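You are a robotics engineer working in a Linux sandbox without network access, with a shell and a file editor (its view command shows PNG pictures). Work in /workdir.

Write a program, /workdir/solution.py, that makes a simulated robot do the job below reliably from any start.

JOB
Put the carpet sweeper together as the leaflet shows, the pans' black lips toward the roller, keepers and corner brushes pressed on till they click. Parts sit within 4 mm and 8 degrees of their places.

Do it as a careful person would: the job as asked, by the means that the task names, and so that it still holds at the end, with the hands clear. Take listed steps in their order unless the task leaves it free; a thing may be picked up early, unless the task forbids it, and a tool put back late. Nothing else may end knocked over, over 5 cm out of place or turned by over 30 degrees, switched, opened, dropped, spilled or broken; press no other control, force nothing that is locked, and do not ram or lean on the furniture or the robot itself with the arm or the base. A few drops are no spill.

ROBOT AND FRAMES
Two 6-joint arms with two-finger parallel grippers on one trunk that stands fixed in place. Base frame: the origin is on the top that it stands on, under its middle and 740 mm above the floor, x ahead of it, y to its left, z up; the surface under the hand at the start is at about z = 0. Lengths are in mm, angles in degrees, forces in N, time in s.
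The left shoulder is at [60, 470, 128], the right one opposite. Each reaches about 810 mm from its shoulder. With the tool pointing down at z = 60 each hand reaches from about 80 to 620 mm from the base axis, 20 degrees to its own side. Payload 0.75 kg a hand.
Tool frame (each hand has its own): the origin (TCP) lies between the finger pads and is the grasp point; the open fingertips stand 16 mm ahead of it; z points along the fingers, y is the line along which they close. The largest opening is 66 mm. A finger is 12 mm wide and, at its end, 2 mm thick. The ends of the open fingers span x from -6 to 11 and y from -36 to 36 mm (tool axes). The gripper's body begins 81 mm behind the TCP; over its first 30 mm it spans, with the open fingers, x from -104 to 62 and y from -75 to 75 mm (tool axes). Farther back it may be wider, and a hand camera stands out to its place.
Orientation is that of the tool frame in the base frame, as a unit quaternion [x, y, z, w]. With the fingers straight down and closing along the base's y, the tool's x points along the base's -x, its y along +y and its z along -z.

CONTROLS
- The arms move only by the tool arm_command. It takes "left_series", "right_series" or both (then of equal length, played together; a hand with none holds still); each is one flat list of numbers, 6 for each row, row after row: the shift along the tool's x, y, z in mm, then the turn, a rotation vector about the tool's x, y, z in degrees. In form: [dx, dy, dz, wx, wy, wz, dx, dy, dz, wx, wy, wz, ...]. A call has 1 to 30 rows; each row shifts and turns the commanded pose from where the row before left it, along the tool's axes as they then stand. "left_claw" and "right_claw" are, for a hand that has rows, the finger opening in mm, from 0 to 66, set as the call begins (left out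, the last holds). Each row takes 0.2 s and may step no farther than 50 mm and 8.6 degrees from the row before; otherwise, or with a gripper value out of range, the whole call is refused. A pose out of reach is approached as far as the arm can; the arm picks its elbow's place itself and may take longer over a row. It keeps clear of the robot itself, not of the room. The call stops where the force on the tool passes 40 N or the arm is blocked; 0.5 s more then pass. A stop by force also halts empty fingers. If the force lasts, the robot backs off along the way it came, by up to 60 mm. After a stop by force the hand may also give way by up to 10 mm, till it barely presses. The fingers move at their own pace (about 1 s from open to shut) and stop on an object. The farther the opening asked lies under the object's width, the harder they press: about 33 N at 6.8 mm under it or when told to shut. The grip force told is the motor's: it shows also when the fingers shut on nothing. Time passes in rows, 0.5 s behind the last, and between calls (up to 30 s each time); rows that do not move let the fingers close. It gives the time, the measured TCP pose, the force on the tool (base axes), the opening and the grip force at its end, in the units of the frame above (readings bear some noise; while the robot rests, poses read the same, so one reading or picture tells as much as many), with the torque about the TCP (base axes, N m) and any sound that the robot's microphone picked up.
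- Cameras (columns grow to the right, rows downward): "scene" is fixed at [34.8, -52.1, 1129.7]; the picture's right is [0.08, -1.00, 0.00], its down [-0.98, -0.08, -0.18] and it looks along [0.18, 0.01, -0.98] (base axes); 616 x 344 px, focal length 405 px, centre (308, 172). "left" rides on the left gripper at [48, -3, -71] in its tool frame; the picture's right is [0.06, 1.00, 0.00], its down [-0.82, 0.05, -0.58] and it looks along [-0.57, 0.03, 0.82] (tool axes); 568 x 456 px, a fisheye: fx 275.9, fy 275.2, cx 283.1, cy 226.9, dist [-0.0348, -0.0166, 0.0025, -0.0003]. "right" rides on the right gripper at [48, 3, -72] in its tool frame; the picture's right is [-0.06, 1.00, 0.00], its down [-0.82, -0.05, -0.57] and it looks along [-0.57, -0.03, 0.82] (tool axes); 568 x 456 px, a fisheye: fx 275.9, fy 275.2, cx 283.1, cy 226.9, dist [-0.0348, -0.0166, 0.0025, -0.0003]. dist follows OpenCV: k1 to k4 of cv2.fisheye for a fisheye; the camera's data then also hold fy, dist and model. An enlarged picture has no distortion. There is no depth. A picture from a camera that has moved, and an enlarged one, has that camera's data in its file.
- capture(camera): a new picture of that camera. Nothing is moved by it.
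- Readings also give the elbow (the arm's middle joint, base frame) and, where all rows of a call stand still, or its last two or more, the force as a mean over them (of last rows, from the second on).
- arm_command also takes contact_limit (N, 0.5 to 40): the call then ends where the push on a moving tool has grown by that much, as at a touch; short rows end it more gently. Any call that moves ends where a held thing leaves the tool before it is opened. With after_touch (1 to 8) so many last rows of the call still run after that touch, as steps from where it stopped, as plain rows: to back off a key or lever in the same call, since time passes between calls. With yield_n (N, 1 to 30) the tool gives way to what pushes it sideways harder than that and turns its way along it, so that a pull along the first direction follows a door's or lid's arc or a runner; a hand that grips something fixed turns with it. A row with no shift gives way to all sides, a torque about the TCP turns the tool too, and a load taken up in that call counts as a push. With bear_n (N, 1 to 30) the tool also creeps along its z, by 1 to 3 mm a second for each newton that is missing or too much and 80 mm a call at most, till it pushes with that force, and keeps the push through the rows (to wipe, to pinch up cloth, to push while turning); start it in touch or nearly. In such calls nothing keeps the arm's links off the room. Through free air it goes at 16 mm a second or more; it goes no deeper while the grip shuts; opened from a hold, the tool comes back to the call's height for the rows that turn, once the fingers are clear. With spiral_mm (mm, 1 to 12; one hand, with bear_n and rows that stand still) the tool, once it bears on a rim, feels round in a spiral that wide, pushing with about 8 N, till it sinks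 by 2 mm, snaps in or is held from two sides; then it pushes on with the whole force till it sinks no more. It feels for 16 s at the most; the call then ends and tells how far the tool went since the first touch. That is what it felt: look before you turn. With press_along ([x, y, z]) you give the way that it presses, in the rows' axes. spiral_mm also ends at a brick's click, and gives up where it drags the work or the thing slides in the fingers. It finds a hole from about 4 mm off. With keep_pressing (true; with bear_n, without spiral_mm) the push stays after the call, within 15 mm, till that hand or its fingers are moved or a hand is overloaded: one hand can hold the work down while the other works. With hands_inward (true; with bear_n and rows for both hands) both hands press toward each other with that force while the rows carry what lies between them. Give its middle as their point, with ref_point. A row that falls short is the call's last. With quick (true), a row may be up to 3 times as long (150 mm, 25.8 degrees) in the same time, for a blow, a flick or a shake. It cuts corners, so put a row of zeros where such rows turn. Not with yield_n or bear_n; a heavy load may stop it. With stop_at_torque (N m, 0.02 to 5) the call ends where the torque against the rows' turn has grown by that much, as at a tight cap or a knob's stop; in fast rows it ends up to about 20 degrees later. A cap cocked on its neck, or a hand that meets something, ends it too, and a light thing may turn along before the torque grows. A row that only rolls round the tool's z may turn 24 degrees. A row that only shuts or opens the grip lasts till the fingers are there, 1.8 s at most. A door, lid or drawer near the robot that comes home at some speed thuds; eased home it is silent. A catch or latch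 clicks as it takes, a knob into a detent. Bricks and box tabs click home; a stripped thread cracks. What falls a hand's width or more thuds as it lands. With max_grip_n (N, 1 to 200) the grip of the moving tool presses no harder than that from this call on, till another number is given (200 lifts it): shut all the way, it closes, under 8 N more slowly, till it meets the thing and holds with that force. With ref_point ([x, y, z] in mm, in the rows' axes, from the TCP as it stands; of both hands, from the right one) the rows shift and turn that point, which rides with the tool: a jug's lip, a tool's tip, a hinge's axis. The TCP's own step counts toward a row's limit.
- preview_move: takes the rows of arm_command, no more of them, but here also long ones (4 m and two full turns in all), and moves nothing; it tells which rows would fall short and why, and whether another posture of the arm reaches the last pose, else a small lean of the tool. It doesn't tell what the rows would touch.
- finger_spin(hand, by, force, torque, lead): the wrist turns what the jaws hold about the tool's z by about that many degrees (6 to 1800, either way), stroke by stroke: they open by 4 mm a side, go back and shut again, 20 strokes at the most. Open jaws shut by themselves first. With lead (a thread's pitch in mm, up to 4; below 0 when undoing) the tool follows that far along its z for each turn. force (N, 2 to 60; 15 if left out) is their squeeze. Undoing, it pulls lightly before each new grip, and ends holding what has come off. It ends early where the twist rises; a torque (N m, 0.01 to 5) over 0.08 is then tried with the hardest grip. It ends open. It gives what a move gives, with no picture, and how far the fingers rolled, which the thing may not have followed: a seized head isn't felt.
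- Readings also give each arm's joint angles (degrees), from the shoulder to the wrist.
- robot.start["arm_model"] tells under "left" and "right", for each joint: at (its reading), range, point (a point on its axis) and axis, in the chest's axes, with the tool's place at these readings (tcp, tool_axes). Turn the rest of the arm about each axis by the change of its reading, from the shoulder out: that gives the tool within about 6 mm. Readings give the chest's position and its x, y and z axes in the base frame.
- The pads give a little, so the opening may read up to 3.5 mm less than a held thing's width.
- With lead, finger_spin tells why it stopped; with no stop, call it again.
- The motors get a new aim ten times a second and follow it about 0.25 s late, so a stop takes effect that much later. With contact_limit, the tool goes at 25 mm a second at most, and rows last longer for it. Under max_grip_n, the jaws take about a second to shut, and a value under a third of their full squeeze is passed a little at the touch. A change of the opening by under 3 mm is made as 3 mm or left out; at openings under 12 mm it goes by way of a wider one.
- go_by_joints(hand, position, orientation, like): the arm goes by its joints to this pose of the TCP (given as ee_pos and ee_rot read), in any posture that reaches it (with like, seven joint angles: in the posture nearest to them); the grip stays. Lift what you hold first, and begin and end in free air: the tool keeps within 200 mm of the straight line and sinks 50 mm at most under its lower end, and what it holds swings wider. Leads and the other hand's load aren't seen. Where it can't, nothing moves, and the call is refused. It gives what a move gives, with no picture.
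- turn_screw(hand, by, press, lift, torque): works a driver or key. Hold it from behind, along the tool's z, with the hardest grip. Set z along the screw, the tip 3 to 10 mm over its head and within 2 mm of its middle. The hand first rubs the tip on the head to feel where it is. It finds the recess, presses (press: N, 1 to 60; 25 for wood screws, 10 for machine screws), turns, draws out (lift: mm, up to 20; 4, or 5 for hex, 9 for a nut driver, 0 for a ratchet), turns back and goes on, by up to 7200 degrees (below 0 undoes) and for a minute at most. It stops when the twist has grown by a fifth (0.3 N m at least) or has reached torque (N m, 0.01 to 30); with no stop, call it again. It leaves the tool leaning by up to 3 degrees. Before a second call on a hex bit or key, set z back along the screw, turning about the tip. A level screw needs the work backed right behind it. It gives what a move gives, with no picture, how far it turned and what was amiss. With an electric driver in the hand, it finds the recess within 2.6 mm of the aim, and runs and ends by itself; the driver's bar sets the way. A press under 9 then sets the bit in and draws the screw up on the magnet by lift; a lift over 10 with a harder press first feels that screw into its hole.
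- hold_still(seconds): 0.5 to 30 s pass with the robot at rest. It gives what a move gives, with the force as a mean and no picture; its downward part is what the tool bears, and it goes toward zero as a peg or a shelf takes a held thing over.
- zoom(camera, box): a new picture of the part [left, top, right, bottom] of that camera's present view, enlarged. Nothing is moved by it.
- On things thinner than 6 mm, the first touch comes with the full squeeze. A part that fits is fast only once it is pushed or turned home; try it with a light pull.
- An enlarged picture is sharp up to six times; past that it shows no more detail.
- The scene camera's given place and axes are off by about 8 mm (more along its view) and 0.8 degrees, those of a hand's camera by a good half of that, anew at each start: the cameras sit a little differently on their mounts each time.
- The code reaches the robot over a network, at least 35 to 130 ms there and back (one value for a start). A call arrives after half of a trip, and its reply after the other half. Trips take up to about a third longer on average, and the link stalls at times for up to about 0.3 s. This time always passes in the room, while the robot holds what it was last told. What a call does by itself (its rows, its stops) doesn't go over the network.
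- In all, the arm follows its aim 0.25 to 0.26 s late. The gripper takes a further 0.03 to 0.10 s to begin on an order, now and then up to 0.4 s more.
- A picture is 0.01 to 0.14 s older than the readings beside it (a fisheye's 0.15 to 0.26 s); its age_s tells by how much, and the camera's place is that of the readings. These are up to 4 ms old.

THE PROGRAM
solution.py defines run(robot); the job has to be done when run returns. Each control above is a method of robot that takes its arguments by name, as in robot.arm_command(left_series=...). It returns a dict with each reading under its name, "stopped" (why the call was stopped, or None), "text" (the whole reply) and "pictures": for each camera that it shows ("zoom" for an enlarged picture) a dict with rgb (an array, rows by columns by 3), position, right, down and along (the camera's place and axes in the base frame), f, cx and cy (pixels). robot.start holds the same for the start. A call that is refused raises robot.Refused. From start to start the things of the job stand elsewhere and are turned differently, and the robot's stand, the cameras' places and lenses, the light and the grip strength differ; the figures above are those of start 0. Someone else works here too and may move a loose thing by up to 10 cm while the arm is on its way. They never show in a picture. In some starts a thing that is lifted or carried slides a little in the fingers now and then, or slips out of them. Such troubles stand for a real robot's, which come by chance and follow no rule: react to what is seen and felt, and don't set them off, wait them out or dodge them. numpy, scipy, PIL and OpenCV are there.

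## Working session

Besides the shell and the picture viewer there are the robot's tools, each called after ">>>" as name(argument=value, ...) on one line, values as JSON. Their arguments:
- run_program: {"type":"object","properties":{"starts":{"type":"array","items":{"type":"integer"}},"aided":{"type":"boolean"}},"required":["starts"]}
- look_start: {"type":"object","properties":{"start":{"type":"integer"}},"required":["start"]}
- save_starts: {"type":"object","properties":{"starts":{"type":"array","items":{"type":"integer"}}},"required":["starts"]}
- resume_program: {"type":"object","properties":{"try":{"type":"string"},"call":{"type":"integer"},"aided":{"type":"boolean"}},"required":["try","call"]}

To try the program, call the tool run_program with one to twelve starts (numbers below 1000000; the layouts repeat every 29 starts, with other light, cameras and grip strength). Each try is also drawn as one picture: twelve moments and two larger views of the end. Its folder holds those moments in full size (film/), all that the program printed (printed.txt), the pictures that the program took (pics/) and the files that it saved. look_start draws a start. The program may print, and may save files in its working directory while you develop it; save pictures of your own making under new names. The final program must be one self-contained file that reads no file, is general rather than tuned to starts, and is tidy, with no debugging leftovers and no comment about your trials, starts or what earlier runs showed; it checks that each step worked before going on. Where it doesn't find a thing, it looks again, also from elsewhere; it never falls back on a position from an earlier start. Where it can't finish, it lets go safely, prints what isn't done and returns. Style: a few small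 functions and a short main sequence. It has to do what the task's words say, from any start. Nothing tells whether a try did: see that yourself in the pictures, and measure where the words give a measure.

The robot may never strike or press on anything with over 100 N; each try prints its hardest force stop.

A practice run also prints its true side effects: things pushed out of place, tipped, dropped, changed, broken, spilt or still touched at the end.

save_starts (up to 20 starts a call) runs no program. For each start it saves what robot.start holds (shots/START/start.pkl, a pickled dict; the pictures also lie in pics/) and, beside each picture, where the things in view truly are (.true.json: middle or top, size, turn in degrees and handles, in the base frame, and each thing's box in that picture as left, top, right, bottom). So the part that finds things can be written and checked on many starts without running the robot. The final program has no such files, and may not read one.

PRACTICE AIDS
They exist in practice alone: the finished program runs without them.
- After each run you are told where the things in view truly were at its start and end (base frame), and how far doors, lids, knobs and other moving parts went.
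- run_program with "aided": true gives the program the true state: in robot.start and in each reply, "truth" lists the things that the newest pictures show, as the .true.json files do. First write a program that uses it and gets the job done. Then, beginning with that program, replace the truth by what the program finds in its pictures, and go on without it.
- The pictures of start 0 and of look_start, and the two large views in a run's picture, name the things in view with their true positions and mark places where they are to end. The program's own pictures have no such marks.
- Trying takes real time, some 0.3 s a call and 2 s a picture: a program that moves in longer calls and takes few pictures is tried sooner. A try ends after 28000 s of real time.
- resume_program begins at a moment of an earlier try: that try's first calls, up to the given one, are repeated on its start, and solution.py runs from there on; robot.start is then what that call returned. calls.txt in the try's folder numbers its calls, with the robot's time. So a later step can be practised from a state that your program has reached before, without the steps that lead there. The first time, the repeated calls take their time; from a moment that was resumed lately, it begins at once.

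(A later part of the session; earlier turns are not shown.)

View /tmp/m429.png

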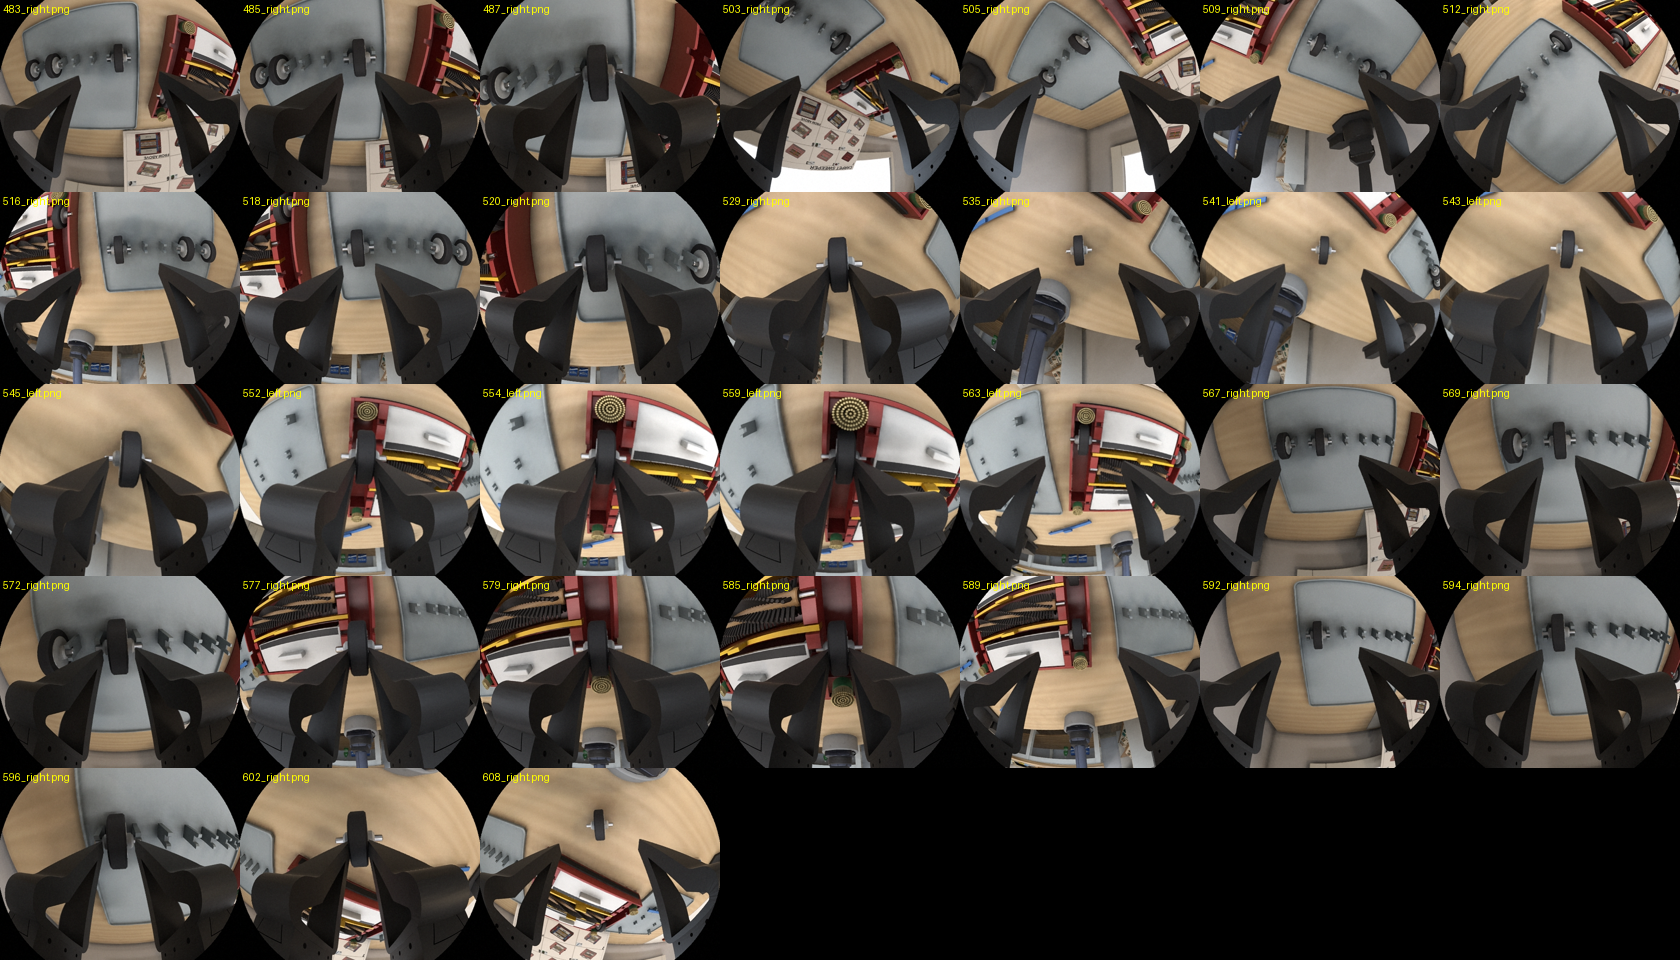

